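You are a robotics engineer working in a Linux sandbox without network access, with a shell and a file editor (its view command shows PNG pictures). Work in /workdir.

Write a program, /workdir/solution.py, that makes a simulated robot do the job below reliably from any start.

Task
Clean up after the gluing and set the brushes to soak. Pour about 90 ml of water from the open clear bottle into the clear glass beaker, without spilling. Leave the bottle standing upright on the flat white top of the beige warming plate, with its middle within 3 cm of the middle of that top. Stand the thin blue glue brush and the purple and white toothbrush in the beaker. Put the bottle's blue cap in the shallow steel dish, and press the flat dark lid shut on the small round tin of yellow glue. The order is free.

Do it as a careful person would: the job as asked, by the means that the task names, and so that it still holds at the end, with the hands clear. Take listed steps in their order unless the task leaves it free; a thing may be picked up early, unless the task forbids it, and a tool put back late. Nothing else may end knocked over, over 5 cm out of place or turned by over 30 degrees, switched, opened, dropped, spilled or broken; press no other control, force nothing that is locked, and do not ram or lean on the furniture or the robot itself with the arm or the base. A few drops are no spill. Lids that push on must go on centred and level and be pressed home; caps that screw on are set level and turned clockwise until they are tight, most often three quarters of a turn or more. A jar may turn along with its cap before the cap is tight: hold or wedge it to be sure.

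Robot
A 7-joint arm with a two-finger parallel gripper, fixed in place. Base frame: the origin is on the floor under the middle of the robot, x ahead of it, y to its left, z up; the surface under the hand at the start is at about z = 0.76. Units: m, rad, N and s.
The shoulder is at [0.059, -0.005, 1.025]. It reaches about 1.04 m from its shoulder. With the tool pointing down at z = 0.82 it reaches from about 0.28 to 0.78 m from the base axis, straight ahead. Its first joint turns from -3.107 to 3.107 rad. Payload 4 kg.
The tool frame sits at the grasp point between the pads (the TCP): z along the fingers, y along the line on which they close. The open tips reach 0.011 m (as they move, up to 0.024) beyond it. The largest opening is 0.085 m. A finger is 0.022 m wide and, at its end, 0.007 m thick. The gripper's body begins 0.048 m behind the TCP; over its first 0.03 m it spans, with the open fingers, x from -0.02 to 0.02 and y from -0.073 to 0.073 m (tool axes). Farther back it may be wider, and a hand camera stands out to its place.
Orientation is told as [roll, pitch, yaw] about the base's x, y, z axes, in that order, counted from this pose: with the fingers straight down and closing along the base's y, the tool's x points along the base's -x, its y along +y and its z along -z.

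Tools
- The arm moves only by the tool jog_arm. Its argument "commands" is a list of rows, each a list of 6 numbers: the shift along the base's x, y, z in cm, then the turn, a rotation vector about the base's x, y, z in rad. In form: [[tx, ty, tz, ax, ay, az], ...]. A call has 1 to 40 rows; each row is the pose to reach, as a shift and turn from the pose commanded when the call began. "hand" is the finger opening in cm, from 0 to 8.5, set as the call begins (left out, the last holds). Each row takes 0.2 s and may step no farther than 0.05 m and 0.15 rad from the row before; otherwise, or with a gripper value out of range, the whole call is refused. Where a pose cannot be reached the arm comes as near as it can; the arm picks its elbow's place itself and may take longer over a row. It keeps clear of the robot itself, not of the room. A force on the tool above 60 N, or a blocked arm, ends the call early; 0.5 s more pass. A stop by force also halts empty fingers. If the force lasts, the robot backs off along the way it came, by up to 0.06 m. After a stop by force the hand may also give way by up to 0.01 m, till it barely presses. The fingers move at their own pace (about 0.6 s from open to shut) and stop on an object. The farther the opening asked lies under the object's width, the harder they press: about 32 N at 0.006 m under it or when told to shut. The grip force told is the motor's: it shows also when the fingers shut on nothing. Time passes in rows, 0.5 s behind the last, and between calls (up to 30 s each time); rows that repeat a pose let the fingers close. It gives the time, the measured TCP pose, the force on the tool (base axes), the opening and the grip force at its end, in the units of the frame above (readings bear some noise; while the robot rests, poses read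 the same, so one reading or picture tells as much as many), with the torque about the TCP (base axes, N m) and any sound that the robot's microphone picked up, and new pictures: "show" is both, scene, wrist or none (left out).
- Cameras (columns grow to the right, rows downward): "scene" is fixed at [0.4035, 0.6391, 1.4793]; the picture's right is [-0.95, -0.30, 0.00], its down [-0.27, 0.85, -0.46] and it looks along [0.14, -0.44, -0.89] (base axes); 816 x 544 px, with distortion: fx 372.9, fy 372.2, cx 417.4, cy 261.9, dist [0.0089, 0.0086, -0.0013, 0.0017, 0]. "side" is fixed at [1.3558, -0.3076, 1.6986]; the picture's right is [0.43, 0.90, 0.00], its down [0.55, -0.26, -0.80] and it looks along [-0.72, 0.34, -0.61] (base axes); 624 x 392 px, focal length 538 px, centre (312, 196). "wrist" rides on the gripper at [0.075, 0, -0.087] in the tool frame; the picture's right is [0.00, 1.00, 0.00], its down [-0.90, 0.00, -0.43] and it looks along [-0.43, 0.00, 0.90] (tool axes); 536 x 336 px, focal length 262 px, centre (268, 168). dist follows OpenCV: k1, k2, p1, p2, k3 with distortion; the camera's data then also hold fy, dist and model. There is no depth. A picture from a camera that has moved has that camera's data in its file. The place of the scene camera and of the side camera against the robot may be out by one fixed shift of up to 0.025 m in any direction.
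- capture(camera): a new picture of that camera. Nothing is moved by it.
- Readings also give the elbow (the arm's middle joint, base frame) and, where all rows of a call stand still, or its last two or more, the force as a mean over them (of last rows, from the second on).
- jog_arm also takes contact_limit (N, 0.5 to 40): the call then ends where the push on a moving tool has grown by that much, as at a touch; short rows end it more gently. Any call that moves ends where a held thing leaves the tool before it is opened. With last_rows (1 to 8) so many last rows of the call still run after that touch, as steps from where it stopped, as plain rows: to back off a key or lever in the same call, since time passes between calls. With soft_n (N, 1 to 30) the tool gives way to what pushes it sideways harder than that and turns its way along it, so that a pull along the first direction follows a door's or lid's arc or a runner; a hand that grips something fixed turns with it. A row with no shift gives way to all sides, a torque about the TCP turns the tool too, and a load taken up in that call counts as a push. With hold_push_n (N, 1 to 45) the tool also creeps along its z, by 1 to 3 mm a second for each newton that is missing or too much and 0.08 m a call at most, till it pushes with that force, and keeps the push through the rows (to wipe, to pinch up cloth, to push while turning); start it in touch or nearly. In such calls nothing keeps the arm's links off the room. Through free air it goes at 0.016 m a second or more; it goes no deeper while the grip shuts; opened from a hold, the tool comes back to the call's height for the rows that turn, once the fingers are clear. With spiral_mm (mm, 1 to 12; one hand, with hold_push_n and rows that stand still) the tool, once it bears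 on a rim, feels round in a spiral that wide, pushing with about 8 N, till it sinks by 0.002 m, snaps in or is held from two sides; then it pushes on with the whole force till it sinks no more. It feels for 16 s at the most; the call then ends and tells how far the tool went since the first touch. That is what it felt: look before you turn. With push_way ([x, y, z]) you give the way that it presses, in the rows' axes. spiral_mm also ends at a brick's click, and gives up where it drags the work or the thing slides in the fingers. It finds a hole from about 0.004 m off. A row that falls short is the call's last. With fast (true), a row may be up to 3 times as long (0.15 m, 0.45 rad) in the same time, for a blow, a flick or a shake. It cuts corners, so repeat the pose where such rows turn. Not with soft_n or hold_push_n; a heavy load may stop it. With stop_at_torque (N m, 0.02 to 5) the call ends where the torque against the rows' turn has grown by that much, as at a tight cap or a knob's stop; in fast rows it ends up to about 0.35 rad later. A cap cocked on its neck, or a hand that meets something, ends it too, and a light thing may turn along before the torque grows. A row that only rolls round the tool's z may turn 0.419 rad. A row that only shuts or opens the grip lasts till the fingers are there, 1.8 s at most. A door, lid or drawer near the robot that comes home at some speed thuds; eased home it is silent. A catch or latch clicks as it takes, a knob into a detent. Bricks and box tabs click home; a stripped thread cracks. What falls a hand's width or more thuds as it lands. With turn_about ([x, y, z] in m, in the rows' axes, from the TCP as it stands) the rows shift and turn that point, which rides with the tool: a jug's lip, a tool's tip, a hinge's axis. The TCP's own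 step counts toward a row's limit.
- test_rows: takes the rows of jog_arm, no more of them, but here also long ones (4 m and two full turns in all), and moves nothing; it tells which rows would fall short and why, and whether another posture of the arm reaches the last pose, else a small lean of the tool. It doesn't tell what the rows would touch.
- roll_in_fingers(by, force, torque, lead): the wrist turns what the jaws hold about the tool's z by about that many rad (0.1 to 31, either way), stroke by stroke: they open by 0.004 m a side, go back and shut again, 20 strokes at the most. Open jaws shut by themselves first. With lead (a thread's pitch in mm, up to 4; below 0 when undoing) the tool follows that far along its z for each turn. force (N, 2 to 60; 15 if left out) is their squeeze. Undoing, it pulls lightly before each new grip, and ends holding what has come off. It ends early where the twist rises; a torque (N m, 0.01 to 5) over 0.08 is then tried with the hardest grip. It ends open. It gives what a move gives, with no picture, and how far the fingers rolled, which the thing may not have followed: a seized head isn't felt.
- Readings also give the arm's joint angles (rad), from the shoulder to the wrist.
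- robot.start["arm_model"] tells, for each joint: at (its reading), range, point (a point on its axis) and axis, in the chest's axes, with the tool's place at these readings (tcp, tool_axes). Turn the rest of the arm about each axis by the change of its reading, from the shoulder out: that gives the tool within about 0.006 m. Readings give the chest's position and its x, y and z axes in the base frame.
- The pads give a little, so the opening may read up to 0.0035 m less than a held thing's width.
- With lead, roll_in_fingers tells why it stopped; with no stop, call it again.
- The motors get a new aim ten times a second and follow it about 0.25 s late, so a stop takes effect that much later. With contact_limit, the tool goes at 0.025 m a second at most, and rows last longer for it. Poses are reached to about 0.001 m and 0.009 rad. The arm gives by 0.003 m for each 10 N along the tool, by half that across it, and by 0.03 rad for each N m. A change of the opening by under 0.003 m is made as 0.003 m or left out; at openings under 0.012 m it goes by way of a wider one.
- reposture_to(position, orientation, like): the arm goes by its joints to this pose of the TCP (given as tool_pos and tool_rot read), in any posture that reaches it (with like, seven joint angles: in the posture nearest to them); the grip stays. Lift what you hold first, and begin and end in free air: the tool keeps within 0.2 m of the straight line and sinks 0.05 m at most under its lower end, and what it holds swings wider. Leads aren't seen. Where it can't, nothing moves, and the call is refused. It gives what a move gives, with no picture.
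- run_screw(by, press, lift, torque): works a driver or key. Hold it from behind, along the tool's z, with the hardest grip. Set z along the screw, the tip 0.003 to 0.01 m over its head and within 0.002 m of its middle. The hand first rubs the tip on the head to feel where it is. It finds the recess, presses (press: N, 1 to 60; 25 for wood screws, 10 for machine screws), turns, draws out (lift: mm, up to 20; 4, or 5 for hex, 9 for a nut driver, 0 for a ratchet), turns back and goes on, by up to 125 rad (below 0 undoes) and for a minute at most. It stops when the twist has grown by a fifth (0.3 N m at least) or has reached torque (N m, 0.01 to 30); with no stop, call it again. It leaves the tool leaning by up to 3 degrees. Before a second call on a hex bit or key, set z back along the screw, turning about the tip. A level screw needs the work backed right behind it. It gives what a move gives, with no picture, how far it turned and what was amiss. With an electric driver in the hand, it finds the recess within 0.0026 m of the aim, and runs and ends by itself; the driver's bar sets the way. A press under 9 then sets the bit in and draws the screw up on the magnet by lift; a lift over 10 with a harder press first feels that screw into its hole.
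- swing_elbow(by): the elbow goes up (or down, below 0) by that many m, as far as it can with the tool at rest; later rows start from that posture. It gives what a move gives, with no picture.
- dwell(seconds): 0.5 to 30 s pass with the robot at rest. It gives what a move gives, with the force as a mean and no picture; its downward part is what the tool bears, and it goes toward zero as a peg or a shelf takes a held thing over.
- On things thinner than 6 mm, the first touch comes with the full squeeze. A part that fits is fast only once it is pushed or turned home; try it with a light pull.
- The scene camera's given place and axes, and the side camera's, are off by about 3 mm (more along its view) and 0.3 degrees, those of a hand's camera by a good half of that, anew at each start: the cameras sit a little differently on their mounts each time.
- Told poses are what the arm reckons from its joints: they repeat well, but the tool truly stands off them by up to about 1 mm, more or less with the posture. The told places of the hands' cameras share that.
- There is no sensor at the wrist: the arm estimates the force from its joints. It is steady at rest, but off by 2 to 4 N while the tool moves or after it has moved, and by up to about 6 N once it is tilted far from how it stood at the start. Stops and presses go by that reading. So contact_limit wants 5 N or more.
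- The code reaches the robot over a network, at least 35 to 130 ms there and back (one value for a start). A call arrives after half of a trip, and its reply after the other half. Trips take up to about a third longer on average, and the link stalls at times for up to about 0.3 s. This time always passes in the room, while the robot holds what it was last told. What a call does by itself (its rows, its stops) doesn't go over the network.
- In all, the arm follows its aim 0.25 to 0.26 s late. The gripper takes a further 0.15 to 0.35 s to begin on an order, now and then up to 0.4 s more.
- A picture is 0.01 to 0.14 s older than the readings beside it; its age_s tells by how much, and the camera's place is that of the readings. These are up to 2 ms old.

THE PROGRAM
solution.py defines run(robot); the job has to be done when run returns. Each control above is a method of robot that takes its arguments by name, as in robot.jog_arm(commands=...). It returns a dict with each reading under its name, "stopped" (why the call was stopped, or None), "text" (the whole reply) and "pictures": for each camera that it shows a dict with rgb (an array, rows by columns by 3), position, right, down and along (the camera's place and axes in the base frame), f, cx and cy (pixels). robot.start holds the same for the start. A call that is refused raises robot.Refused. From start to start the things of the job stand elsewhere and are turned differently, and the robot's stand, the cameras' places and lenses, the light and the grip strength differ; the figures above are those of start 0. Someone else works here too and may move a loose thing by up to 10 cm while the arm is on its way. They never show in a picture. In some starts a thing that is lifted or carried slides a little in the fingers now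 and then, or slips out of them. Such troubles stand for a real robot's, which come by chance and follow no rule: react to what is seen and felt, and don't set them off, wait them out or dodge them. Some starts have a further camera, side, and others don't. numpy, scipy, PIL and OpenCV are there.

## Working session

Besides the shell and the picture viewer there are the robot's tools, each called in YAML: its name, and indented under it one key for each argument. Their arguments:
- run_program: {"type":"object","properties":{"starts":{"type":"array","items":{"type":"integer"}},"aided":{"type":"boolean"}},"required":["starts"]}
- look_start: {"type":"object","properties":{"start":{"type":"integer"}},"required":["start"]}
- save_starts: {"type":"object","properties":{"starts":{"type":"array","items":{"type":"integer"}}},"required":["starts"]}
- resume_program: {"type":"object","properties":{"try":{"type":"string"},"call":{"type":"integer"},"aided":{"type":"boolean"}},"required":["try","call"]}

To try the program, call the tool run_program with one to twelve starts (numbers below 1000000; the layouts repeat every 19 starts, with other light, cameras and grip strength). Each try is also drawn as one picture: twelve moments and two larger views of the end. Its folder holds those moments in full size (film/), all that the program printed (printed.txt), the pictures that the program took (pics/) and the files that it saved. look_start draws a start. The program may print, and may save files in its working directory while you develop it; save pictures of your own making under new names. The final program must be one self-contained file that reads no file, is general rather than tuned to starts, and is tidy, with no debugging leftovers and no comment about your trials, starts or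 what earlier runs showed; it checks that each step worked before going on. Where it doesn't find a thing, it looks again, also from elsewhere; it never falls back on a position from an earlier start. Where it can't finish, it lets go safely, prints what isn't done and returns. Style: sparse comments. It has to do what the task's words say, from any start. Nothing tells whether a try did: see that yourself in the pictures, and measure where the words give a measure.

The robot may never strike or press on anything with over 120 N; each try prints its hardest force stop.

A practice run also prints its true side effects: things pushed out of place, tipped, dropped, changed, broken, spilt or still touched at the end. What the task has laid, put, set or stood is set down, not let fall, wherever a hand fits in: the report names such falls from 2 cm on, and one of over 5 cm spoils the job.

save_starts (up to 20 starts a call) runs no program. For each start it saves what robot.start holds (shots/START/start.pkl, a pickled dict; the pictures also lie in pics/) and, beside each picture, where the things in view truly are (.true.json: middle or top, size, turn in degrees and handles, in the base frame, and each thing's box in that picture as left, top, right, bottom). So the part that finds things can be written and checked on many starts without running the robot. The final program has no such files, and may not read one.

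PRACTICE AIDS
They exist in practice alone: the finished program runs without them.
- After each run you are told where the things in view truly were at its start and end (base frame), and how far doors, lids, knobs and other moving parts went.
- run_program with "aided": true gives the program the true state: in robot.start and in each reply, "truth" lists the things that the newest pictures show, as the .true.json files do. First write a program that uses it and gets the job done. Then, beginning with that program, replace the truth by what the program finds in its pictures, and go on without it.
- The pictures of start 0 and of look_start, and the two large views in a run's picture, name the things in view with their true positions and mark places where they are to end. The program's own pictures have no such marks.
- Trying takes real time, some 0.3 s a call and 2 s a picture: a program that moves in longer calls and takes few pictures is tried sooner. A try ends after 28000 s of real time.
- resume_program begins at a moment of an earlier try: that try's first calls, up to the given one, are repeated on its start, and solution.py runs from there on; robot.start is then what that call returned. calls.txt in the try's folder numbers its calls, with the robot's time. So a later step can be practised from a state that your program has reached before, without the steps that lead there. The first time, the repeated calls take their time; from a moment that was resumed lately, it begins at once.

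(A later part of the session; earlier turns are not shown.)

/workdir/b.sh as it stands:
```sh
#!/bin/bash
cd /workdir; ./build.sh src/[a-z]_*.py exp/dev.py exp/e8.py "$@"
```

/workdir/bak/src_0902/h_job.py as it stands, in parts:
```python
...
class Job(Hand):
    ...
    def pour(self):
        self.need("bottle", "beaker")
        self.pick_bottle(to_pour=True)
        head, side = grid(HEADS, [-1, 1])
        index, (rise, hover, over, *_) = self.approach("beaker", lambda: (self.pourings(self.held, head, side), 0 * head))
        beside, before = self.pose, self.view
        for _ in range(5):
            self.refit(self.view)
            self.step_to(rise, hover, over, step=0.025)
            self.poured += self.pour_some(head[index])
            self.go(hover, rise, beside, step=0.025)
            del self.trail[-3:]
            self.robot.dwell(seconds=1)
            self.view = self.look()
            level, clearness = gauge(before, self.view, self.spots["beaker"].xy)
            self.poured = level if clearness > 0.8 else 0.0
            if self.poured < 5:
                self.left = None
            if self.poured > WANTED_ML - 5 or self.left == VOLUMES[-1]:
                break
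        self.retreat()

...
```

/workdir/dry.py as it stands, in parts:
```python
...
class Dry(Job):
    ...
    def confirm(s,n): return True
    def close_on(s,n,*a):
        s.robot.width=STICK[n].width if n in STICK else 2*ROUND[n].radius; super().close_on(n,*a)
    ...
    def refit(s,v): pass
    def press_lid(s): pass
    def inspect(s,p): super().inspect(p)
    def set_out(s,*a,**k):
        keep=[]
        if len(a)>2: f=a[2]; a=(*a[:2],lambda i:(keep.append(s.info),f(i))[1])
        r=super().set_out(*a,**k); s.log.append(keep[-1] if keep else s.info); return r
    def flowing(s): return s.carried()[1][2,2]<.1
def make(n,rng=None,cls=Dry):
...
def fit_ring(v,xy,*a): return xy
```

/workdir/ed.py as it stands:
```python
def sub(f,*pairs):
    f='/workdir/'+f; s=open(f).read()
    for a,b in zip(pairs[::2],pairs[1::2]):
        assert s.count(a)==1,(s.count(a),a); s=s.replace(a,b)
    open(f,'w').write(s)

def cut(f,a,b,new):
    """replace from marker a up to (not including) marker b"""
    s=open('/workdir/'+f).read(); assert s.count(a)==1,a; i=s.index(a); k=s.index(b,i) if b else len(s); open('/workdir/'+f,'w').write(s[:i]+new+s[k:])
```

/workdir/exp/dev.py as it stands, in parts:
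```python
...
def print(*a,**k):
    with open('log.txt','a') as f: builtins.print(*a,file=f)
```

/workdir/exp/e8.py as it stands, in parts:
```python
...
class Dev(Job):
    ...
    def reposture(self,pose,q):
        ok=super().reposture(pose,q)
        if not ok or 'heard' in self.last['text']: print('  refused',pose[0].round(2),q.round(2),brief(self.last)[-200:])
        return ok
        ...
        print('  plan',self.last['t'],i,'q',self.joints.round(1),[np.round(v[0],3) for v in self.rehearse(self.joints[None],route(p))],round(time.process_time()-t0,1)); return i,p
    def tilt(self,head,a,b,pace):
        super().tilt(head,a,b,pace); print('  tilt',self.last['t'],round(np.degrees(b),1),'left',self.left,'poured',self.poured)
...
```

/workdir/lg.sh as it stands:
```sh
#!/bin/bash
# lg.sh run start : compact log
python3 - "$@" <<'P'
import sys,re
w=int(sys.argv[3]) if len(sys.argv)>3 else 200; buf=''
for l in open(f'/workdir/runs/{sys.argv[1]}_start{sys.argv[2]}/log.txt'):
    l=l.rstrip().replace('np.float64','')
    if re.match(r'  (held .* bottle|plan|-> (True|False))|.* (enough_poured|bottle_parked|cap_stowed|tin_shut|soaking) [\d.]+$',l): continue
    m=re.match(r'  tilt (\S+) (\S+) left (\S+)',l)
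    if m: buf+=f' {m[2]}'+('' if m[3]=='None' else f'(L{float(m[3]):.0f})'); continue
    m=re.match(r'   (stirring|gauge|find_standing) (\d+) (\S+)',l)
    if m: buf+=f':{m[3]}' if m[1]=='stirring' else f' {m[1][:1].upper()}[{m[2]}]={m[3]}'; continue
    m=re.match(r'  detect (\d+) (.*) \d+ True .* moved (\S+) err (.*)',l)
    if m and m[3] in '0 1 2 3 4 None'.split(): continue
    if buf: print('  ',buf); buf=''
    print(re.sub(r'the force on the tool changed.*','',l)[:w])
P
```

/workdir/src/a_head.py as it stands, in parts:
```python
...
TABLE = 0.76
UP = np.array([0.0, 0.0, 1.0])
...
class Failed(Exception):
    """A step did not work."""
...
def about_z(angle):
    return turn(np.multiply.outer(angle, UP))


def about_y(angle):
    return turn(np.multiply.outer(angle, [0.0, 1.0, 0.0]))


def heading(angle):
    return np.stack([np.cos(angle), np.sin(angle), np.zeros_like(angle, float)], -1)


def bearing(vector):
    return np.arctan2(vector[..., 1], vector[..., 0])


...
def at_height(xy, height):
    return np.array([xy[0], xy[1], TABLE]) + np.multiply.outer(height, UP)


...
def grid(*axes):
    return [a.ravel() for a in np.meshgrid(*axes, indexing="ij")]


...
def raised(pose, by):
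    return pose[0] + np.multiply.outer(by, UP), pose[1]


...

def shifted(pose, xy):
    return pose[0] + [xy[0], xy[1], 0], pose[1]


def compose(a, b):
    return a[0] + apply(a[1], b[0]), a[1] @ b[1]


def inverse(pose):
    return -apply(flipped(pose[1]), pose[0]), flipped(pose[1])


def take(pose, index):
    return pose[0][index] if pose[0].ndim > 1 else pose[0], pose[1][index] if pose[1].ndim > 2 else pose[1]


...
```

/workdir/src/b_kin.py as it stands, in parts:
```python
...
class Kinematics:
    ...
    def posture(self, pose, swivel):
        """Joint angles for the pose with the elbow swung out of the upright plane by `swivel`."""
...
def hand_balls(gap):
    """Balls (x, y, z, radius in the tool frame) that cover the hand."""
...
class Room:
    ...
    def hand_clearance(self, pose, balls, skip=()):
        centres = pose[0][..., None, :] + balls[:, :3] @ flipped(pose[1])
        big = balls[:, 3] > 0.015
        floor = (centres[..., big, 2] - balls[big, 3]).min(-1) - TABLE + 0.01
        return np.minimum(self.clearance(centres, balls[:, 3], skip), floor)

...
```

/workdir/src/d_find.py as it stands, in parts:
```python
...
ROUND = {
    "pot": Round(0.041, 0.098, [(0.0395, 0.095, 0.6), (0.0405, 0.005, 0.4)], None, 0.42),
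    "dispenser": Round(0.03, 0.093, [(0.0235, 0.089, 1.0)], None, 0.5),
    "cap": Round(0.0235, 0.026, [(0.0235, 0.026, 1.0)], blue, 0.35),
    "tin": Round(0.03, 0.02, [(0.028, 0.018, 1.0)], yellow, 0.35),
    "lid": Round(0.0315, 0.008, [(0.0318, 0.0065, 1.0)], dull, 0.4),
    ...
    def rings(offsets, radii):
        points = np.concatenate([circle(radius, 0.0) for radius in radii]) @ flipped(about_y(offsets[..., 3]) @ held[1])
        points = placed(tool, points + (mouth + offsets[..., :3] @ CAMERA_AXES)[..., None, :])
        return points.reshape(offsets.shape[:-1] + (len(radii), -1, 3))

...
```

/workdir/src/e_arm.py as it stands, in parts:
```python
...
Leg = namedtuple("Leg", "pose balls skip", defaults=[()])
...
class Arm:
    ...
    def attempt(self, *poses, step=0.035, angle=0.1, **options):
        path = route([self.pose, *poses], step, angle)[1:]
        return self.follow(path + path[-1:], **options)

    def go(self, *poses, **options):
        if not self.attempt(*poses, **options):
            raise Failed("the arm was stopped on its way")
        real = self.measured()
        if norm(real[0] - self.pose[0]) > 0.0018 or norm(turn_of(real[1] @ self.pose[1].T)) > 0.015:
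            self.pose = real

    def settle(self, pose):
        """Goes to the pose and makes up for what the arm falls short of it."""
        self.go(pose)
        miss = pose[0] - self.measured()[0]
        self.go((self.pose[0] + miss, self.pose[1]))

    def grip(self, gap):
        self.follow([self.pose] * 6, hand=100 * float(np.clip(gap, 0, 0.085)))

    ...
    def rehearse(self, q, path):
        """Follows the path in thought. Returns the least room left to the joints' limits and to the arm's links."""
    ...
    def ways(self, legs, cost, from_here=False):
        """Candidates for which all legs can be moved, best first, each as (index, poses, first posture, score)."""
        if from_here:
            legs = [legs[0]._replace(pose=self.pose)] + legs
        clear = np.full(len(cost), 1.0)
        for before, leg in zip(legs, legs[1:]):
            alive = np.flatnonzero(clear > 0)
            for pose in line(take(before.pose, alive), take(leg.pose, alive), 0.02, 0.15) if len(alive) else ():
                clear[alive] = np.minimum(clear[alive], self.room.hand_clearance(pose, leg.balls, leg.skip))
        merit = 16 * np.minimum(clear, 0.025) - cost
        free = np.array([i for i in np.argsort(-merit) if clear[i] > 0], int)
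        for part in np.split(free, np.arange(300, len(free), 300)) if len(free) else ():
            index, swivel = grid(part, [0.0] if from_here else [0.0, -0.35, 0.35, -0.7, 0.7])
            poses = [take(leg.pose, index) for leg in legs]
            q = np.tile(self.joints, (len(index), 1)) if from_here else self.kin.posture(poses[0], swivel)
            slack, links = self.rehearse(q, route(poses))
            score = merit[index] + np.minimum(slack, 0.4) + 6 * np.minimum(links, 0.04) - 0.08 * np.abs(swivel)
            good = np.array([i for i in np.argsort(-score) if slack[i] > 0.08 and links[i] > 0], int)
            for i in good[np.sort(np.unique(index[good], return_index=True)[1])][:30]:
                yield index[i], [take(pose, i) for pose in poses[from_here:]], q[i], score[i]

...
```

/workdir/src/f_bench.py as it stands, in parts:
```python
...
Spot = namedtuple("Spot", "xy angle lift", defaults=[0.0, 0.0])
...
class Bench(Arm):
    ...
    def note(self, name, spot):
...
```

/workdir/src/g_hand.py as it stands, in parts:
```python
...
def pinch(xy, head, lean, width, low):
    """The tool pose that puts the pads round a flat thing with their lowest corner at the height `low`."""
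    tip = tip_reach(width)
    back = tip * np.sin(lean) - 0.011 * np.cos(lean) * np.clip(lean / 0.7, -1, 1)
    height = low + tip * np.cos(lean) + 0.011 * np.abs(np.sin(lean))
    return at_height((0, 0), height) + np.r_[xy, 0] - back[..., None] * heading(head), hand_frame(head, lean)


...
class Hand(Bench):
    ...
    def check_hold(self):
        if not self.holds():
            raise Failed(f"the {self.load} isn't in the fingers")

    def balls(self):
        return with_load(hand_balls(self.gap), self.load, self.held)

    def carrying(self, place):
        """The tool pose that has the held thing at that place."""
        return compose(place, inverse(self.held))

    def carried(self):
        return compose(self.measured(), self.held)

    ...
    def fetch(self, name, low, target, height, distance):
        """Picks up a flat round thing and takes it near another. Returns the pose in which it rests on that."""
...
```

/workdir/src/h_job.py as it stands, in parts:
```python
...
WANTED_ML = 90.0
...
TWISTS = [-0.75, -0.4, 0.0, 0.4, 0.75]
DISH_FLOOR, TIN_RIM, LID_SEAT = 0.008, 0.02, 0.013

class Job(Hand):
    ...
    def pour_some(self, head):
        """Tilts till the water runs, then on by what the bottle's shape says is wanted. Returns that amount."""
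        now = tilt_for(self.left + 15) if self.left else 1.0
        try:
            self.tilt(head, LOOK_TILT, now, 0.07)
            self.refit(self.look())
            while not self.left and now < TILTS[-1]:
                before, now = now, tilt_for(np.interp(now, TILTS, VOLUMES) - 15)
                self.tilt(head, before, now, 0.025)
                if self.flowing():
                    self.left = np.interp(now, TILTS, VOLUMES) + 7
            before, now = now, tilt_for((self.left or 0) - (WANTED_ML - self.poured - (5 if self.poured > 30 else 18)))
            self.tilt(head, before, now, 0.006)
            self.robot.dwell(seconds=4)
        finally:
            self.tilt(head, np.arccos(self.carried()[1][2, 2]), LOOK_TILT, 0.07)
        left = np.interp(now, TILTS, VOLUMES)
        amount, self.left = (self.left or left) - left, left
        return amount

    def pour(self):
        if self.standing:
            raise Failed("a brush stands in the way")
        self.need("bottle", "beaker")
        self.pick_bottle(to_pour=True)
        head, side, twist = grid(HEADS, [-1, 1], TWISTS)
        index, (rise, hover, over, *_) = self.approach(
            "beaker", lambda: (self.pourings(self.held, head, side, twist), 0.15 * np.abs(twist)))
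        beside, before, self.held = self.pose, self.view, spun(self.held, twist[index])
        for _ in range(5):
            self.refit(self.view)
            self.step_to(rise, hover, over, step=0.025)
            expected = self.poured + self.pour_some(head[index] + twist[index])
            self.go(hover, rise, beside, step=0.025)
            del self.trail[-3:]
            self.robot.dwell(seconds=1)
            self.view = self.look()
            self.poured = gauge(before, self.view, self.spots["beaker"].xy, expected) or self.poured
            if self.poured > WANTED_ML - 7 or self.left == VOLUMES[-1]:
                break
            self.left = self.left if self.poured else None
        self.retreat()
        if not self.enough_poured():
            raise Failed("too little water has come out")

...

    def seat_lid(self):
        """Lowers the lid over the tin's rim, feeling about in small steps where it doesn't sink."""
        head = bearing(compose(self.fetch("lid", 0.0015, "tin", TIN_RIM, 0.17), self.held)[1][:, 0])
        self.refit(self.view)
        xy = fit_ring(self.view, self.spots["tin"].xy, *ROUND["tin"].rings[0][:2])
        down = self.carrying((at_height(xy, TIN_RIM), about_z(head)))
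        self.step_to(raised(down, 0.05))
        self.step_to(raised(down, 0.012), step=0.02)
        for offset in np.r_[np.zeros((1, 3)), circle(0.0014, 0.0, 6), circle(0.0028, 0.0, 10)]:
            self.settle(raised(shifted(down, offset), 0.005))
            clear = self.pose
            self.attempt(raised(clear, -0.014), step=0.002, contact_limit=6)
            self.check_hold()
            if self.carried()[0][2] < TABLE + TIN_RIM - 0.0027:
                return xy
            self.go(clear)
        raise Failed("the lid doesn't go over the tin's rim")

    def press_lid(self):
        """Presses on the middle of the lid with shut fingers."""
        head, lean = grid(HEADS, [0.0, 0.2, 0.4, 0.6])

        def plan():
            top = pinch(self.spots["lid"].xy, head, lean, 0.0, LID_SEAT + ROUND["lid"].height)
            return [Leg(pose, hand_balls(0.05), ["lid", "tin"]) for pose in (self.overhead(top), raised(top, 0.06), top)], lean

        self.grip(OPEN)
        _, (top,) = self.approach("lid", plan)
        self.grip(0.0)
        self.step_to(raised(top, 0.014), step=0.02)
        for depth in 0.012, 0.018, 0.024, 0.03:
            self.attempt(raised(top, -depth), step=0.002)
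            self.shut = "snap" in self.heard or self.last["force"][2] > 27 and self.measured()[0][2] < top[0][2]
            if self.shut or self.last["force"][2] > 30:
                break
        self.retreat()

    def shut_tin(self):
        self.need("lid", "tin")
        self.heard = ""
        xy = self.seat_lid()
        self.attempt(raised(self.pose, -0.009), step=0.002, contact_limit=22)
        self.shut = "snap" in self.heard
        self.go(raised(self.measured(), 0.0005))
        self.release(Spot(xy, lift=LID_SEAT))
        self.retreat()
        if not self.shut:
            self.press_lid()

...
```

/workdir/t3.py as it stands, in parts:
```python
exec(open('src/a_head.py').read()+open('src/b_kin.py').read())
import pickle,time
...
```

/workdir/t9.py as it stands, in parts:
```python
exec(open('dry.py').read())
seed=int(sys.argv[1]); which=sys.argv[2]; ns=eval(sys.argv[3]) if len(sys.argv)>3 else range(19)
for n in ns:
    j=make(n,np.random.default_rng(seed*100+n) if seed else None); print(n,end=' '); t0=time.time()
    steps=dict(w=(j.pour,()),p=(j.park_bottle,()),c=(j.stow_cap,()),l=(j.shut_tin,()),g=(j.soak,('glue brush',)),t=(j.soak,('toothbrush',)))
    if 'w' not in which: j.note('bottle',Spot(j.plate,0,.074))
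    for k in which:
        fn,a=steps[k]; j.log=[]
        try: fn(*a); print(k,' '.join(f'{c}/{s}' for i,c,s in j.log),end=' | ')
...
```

```bash
cd /workdir && python3 - <<'E'
from ed import *
cut('src/h_job.py','    def seat_lid(self):','    def press_lid(self):','''    def hookings(self, xy, head):
        """Legs that hook one side of the tilted lid over the rim, draw the tin snug into it and lay the lid level."""
        way, tilt = grid(np.arange(4) * np.pi / 2, [0.17, 0.11])
        legs = []
        for ahead, height, tilted in (0.006, 0.03, 1), (0.006, -0.0035, 1), (-0.003, -0.0035, 1), (-0.0045, -0.004, 0):
            frame = about_z(head + way) @ about_y(tilted * tilt)
            edge = at_height(xy, TIN_RIM + height) + (SKIRT + ahead) * heading(head + way)
            pose = self.carrying((edge - SKIRT * frame[..., 0], frame @ about_z(-way)))
            legs.append(Leg(pose, hand_balls(self.gap), ["tin"]) if legs else Leg(pose, self.balls()))
        return legs, 0.3 * (way == 0) - 4 * tilt

    def seat_lid(self):
        """Lays the lid over the tin's rim, from another side where it doesn't sink."""
        head = bearing(compose(self.fetch("lid", 0.0015, "tin", TIN_RIM, 0.17), self.held)[1][:, 0])
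        beside, tried = self.pose, np.zeros(8)
        for _ in range(4):
            self.refit(self.view)
            legs, cost = self.hookings(fit_ring(self.view, self.spots["tin"].xy, *ROUND["tin"].rings[0][:2]), head)
            index, (_, *poses) = self.set_out(legs, cost + tried, steady=True)
            self.trail += [beside, raised(poses[-1], 0.05)]
            self.attempt(*poses, raised(poses[-1], -0.007), step=0.002, angle=0.03)
            self.check_hold()
            if "snap" in self.heard or self.carried()[0][2] < TABLE + TIN_RIM - 0.0032:
                return
            tried[index] += 1
            self.go(self.trail.pop(), self.trail.pop(), step=0.015)
            if not self.confirm("tin"):
                break
        raise Failed("the lid doesn't go over the tin's rim")

''')
sub('src/h_job.py','''        xy = self.seat_lid()
        self.attempt(raised(self.pose, -0.009), step=0.002, contact_limit=22)
        self.shut = "snap" in self.heard
''','''        self.seat_lid()
        self.attempt(raised(self.pose, -0.009), step=0.002)
        self.shut, xy = "snap" in self.heard, self.carried()[0][:2]
        self.note("tin", Spot(xy))
''',"DISH_FLOOR, TIN_RIM, LID_SEAT = 0.008, 0.02, 0.013","DISH_FLOOR, TIN_RIM, LID_SEAT, SKIRT = 0.008, 0.02, 0.013, 0.0305")
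cut('src/e_arm.py','    def settle(self','    def grip(','')
cut('src/a_head.py','def shifted(','def compose(','')
E
grep -n "shifted\|settle" src/[a-z]_*.py; sed -i "s/    def press_lid(s): pass/    def press_lid(s): pass\n    def fit(s): pass/" dry.py
(timeout 500 python3 t9.py 0 l "range(0,19,2)" > v/a.txt &  timeout 500 python3 t9.py 0 l "range(1,19,2)" > v/b.txt; wait); cat v/a.txt v/b.txt
```

```text
0 l 22/0.56 27/0.61 31/0.57 | 2
2 l 22/0.56 39/0.59 31/0.54 | 2
4 l 22/0.66 48/0.6 31/0.58 | 2
6 l 24/0.63 24/0.42 24/0.72 | 2
8 l 22/0.44 48/0.6 31/0.45 | 2
10 l 22/0.69 27/0.74 30/1.0 | 2
12 l 22/0.56 24/0.16 21/0.27 | 2
14 l 16/0.52 50/0.41 31/0.4 | 2
16 l 23/0.66 43/0.54 31/0.56 | 2
18 l FAIL 2 the arm finds no free way | 2
1 l 23/0.57 26/0.46 27/0.51 | 2
3 l 22/0.69 27/0.82 24/0.98 | 2
5 l 22/0.59 4/0.57 0/0.34 | 2
7 l 22/0.52 37/0.79 31/1.0 | 2
9 l 10/0.66 15/0.41 16/0.33 | 2
11 l 22/0.66 39/0.66 31/0.73 | 2
13 l 22/0.69 48/0.67 31/0.71 | 2
15 l 23/0.59 43/0.5 31/0.52 | 3
17 l 18/0.66 25/0.34 25/0.53 | 2
```

```bash
cd /workdir && cat > t28.py <<'E'
exec(open('dry.py').read())
for n in 18,5:
  j=make(n); print({k:v.xy.round(3) for k,v in j.spots.items()},j.plate)
  heads=np.arange(72)*np.pi/36
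  for lean in np.arange(-.1,.85,.1):
    g=inverse(pinch((0,0),np.zeros(1),np.array([lean]),.063,.0015)); held=compose(take(g,0),(TABLE*UP,np.eye(3)))
    down=compose((at_height(j.spots['tin'].xy,.02),about_z(heads)),inverse(held))
    c=j.room.hand_clearance(down,hand_balls(.079),['tin','lid'])
    best=np.full(72,-1.)
    for sw in (0,-.35,.35,-.7,.7):
        q=j.kin.posture(down,np.full(72,sw)); s,l=j.rehearse(q,[down]); best=np.maximum(best,np.where(l>0,s,-1))
    ok=best>.08
    print(round(lean,1),' '.join(f'{round(np.degrees(h))}:{round(1000*x)}' for h,x in zip(heads[ok],c[ok]) if x>-.002))
E
python3 t28.py
```

```text
{'pot': array([0.605, 0.188]), 'dispenser': array([0.61, 0.38]), 'lid': array([0.5 , 0.19]), 'bottle': array([ 0.295, -0.006]), 'beaker': array([0.291, 0.249]), 'cap': array([0.48, 0.42]), 'dish': array([0.435, 0.3  ]), 'tin': array([0.699, 0.434]), 'glue brush': array([0.784, 0.253]), 'toothbrush': array([0.25, 0.44])} [ 0.547 -0.13 ]
-0.1 
0.0 
0.1 
0.2 0:16 5:14 10:12 15:11 20:10 25:11 30:11 35:11 40:10 45:10 50:11 55:13 60:15 65:17 70:17 75:14 350:22 355:19
0.3 0:9 5:6 10:4 15:2 20:2 25:2 30:2 35:2 40:2 45:2 50:3 55:5 60:7 65:11 70:12 75:9 80:5 85:3 90:0 335:7 340:10 345:13 350:17 355:13
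0.4 0:2 5:-2 60:0 65:5 70:7 75:4 80:1 85:-1 330:0 335:2 340:5 345:7 350:10 355:8
0.5 65:1 70:1 75:-2 340:0 345:1 350:2 355:4
0.6 
0.7 
0.8 
{'pot': array([0.555, 0.288]), 'dispenser': array([0.56, 0.48]), 'lid': array([0.45, 0.29]), 'bottle': array([0.264, 0.294]), 'beaker': array([0.253, 0.394]), 'cap': array([0.43, 0.52]), 'dish': array([0.385, 0.4  ]), 'tin': array([0.643, 0.516]), 'glue brush': array([0.473, 0.639]), 'toothbrush': array([0.342, 0.605])} [ 0.497 -0.03 ]
-0.1 
0.0 
0.1 
0.2 5:6 10:6 15:6 20:6 25:6 30:6 35:6 40:6 45:7 50:8 55:9 60:9 65:6 70:1
0.3 0:0 5:0 10:0 15:0 20:0 25:0 30:0 35:0 40:0 45:0 50:1 55:3 60:5 65:2 350:4 355:2
0.4 60:0 340:-2 345:2 350:-2
0.5 
0.6 
0.7 
0.8 
```

```bash
cd /workdir && python3 - <<'E'
from ed import *
sub('src/e_arm.py',"merit = 16 * np.minimum(clear, 0.025) - cost","merit = np.interp(clear, [0.0, 0.007, 0.025], [0.0, 0.45, 0.75]) - cost")
cut('src/h_job.py','        way, tilt = grid(np.arange(4)','    def seat_lid(self):','''        way, scale = grid(np.arange(4) * np.pi / 2, [1.0, 0.65, 0.35])
        legs = []
        for ahead, height, tilt in (0.006, 0.03, 0.17), (0.006, -0.0035, 0.17), (-0.003, -0.0035, 0.17), (-0.0045, -0.004, 0):
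            frame = about_z(head + way) @ about_y(scale * tilt)
            edge = at_height(xy, TIN_RIM + height) + (SKIRT + scale * ahead)[:, None] * heading(head + way)
            pose = self.carrying((edge - SKIRT * frame[..., 0], frame @ about_z(-way)))
            legs.append(Leg(pose, hand_balls(self.gap), ["tin"]) if legs else Leg(pose, self.balls()))
        return legs, 0.3 * (way == 0) + 1.5 * (1 - scale) ** 2

''')
sub('src/h_job.py',"beside, tried = self.pose, np.zeros(8)","beside, tried = self.pose, []","self.set_out(legs, cost + tried, steady=True)","self.set_out(legs, cost + np.bincount(tried, minlength=len(cost)), steady=True)","tried[index] += 1","tried.append(index)")
sub('dry.py',"keep[-1] if keep else s.info); return r","keep[-1] if keep else s.info); s.last_index=r[0]; return r")
E
sed -i 's/f.{c}\/{s}. for i,c,s/f"{c}\/{s}"+(f"#{i}" if k=="l" else "") for i,c,s/' t9.py
python3 -c "import numpy as np; print(np.bincount([],minlength=3))"
(timeout 560 python3 t9.py 0 wpclgt "range(0,19,2)" > v/a.txt &  timeout 560 python3 t9.py 0 wpclgt "range(1,19,2)" > v/b.txt; wait); cat v/a.txt v/b.txt
```

```text
[0 0 0]
0 w 14/0.41 14/0.41 | p 50/0.41 | c 32/0.4 30/0.61 | l 22/0.56#192 27/0.61#0 31/0.57#3 | g 8/0.51 7/0.37 | t 39/0.31 27/0.36 | 16
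2 w 28/0.46 41/0.39 | p 50/0.54 | c 32/0.43 30/0.64 | l 22/0.56#192 39/0.59#0 31/0.54#3 | g 1/0.32 19/0.58 | t 38/0.53 27/0.4 | 15
4 w 22/0.43 41/0.42 | p 50/0.43 | c 30/0.48 30/0.43 | l 22/0.66#192 48/0.6#0 31/0.58#3 | g 27/0.32 33/0.42 35/0.41 12/0.39 | t 14/0.55 27/0.46 | 21
6 w 33/0.34 53/0.58 | p 53/0.31 | c 35/0.44 30/0.67 | l 24/0.63#195 24/0.42#18 24/0.72#9 | g 20/0.4 26/0.47 24/0.47 4/0.16 | t 27/0.57 27/0.16 | 42
8 w 27/0.4 53/0.4 | p 50/0.48 | c 26/0.58 30/0.5 | l 22/0.44#192 48/0.6#0 31/0.45#3 | g 29/0.38 12/0.45 | t 38/0.35 27/0.45 | 15
10 w 22/0.1 51/0.22 | p 53/0.41 | c 34/0.43 29/0.65 | l 22/0.69#192 27/0.74#6 30/1.0#3 | g 38/0.64 12/0.4 | t 5/0.34 26/0.46 | 13
12 w 7/0.27 49/0.27 | p 50/0.55 | c 28/0.43 30/0.64 | l 22/0.56#192 24/0.16#27 21/0.27#6 | g 23/0.69 12/0.43 | t 26/0.55 27/0.43 | 13
14 w 33/0.18 53/0.23 | p 51/0.43 | c 34/0.48 30/0.41 | l 16/0.52#29 50/0.41#3 31/0.4#3 | g 7/0.23 20/0.49 | t 9/0.39 26/0.41 27/0.5 26/0.45 | 21
16 w 18/0.14 53/0.31 | p 50/0.42 | c 17/0.39 30/0.65 | l 23/0.66#193 43/0.54#3 31/0.56#6 | g 39/0.4 16/0.56 18/0.51 9/0.35 | t 7/0.39 26/0.44 | 19
18 w 5/0.15 53/0.24 | p 53/0.24 | c 26/0.47 30/0.71 | l 22/0.69#192 9/0.51#1 4/0.21#4 | g 31/0.46 27/0.47 26/0.47 19/0.47 | t 38/0.59 27/0.45 | 14
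1 w 21/0.1 21/0.1 | p 54/0.19 | c 27/0.4 30/0.63 | l 23/0.57#193 26/0.46#6 27/0.51#3 | g 12/0.79 20/0.39 | t 24/0.62 18/0.43 | 17
3 w 28/0.5 28/0.5 | p 53/0.43 | c 25/0.5 30/0.7 | l 22/0.69#192 27/0.82#6 24/0.98#6 | g 23/0.15 12/0.39 | t 38/0.59 27/0.43 | 17
5 w 13/0.37 52/0.41 | p 49/0.49 | c 24/0.4 29/0.64 | l 16/0.61#29 9/0.19#13 4/0.3#3 | g 33/0.44 39/0.19 29/0.88 12/0.38 | t 28/0.32 27/0.38 | 15
7 w 12/0.25 22/0.25 | p 53/0.53 | c 28/0.6 30/0.5 | l 22/0.52#192 37/0.79#0 31/1.0#3 | g 33/0.38 9/0.37 | t 39/0.39 25/0.32 38/0.39 27/0.21 | 12
9 w 18/0.21 53/0.34 | p 53/0.38 | c 28/0.47 30/0.49 | l 9/0.56#135 19/0.32#6 13/0.46#3 | g 30/0.48 37/0.34 37/0.61 12/0.4 | t 27/0.47 27/0.3 30/0.59 27/0.41 | 20
11 w 36/0.4 53/0.4 | p 50/0.43 | c 28/0.48 27/0.67 | l 22/0.66#192 39/0.66#0 31/0.73#3 | g 17/0.43 20/0.26 39/0.39 12/0.4 | t 28/0.43 27/0.4 | 21
13 w 22/0.2 53/0.36 | p 53/0.51 | c 28/0.43 30/0.69 | l 22/0.69#192 48/0.67#0 31/0.71#3 | g 19/0.5 17/0.4 15/0.35 19/0.42 | t 38/0.48 27/0.42 | 18
15 w 40/0.33 45/0.33 | p 49/0.33 | c 25/0.36 30/0.62 | l 23/0.59#193 43/0.5#3 31/0.52#6 | g 10/0.52 5/0.18 26/0.42 9/0.32 | t 10/0.46 27/0.29 | 24
17 w 36/0.38 51/0.39 | p 53/0.54 | c 25/0.32 30/0.54 | l 18/0.66#192 25/0.34#18 25/0.53#6 | g 9/0.42 12/0.2 23/0.55 20/0.32 | t 23/0.48 36/0.33 26/0.46 27/0.32 | 29
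```

```bash
cd /workdir && python3 - <<'E'
from ed import *
sub('src/h_job.py',"(5 if self.poured > 30 else 18)","(1 if self.poured > 30 else 18)","self.poured > WANTED_ML - 7 or","self.poured > WANTED_ML - 5 or")
sub('exp/e8.py',"""        ok=super().reposture(pose,q)
""","""        try: ok=super().reposture(pose,q)
        except Failed: print('  reposture stopped',self.last['t'],self.last['tool_pos'],self.gap,self.last['stopped'][:60],self.last['text'].partition('heard')[2][:30].split('\\n')[0]); raise
""","    def tilt(self,head","""    def close_on(self,name,*a):
        super().close_on(name,*a); print('  got',name,self.last['t'],self.gap,self.last['finger_force'])
    def tilt(self,head""")
E
./b.sh
```

```text
built
```

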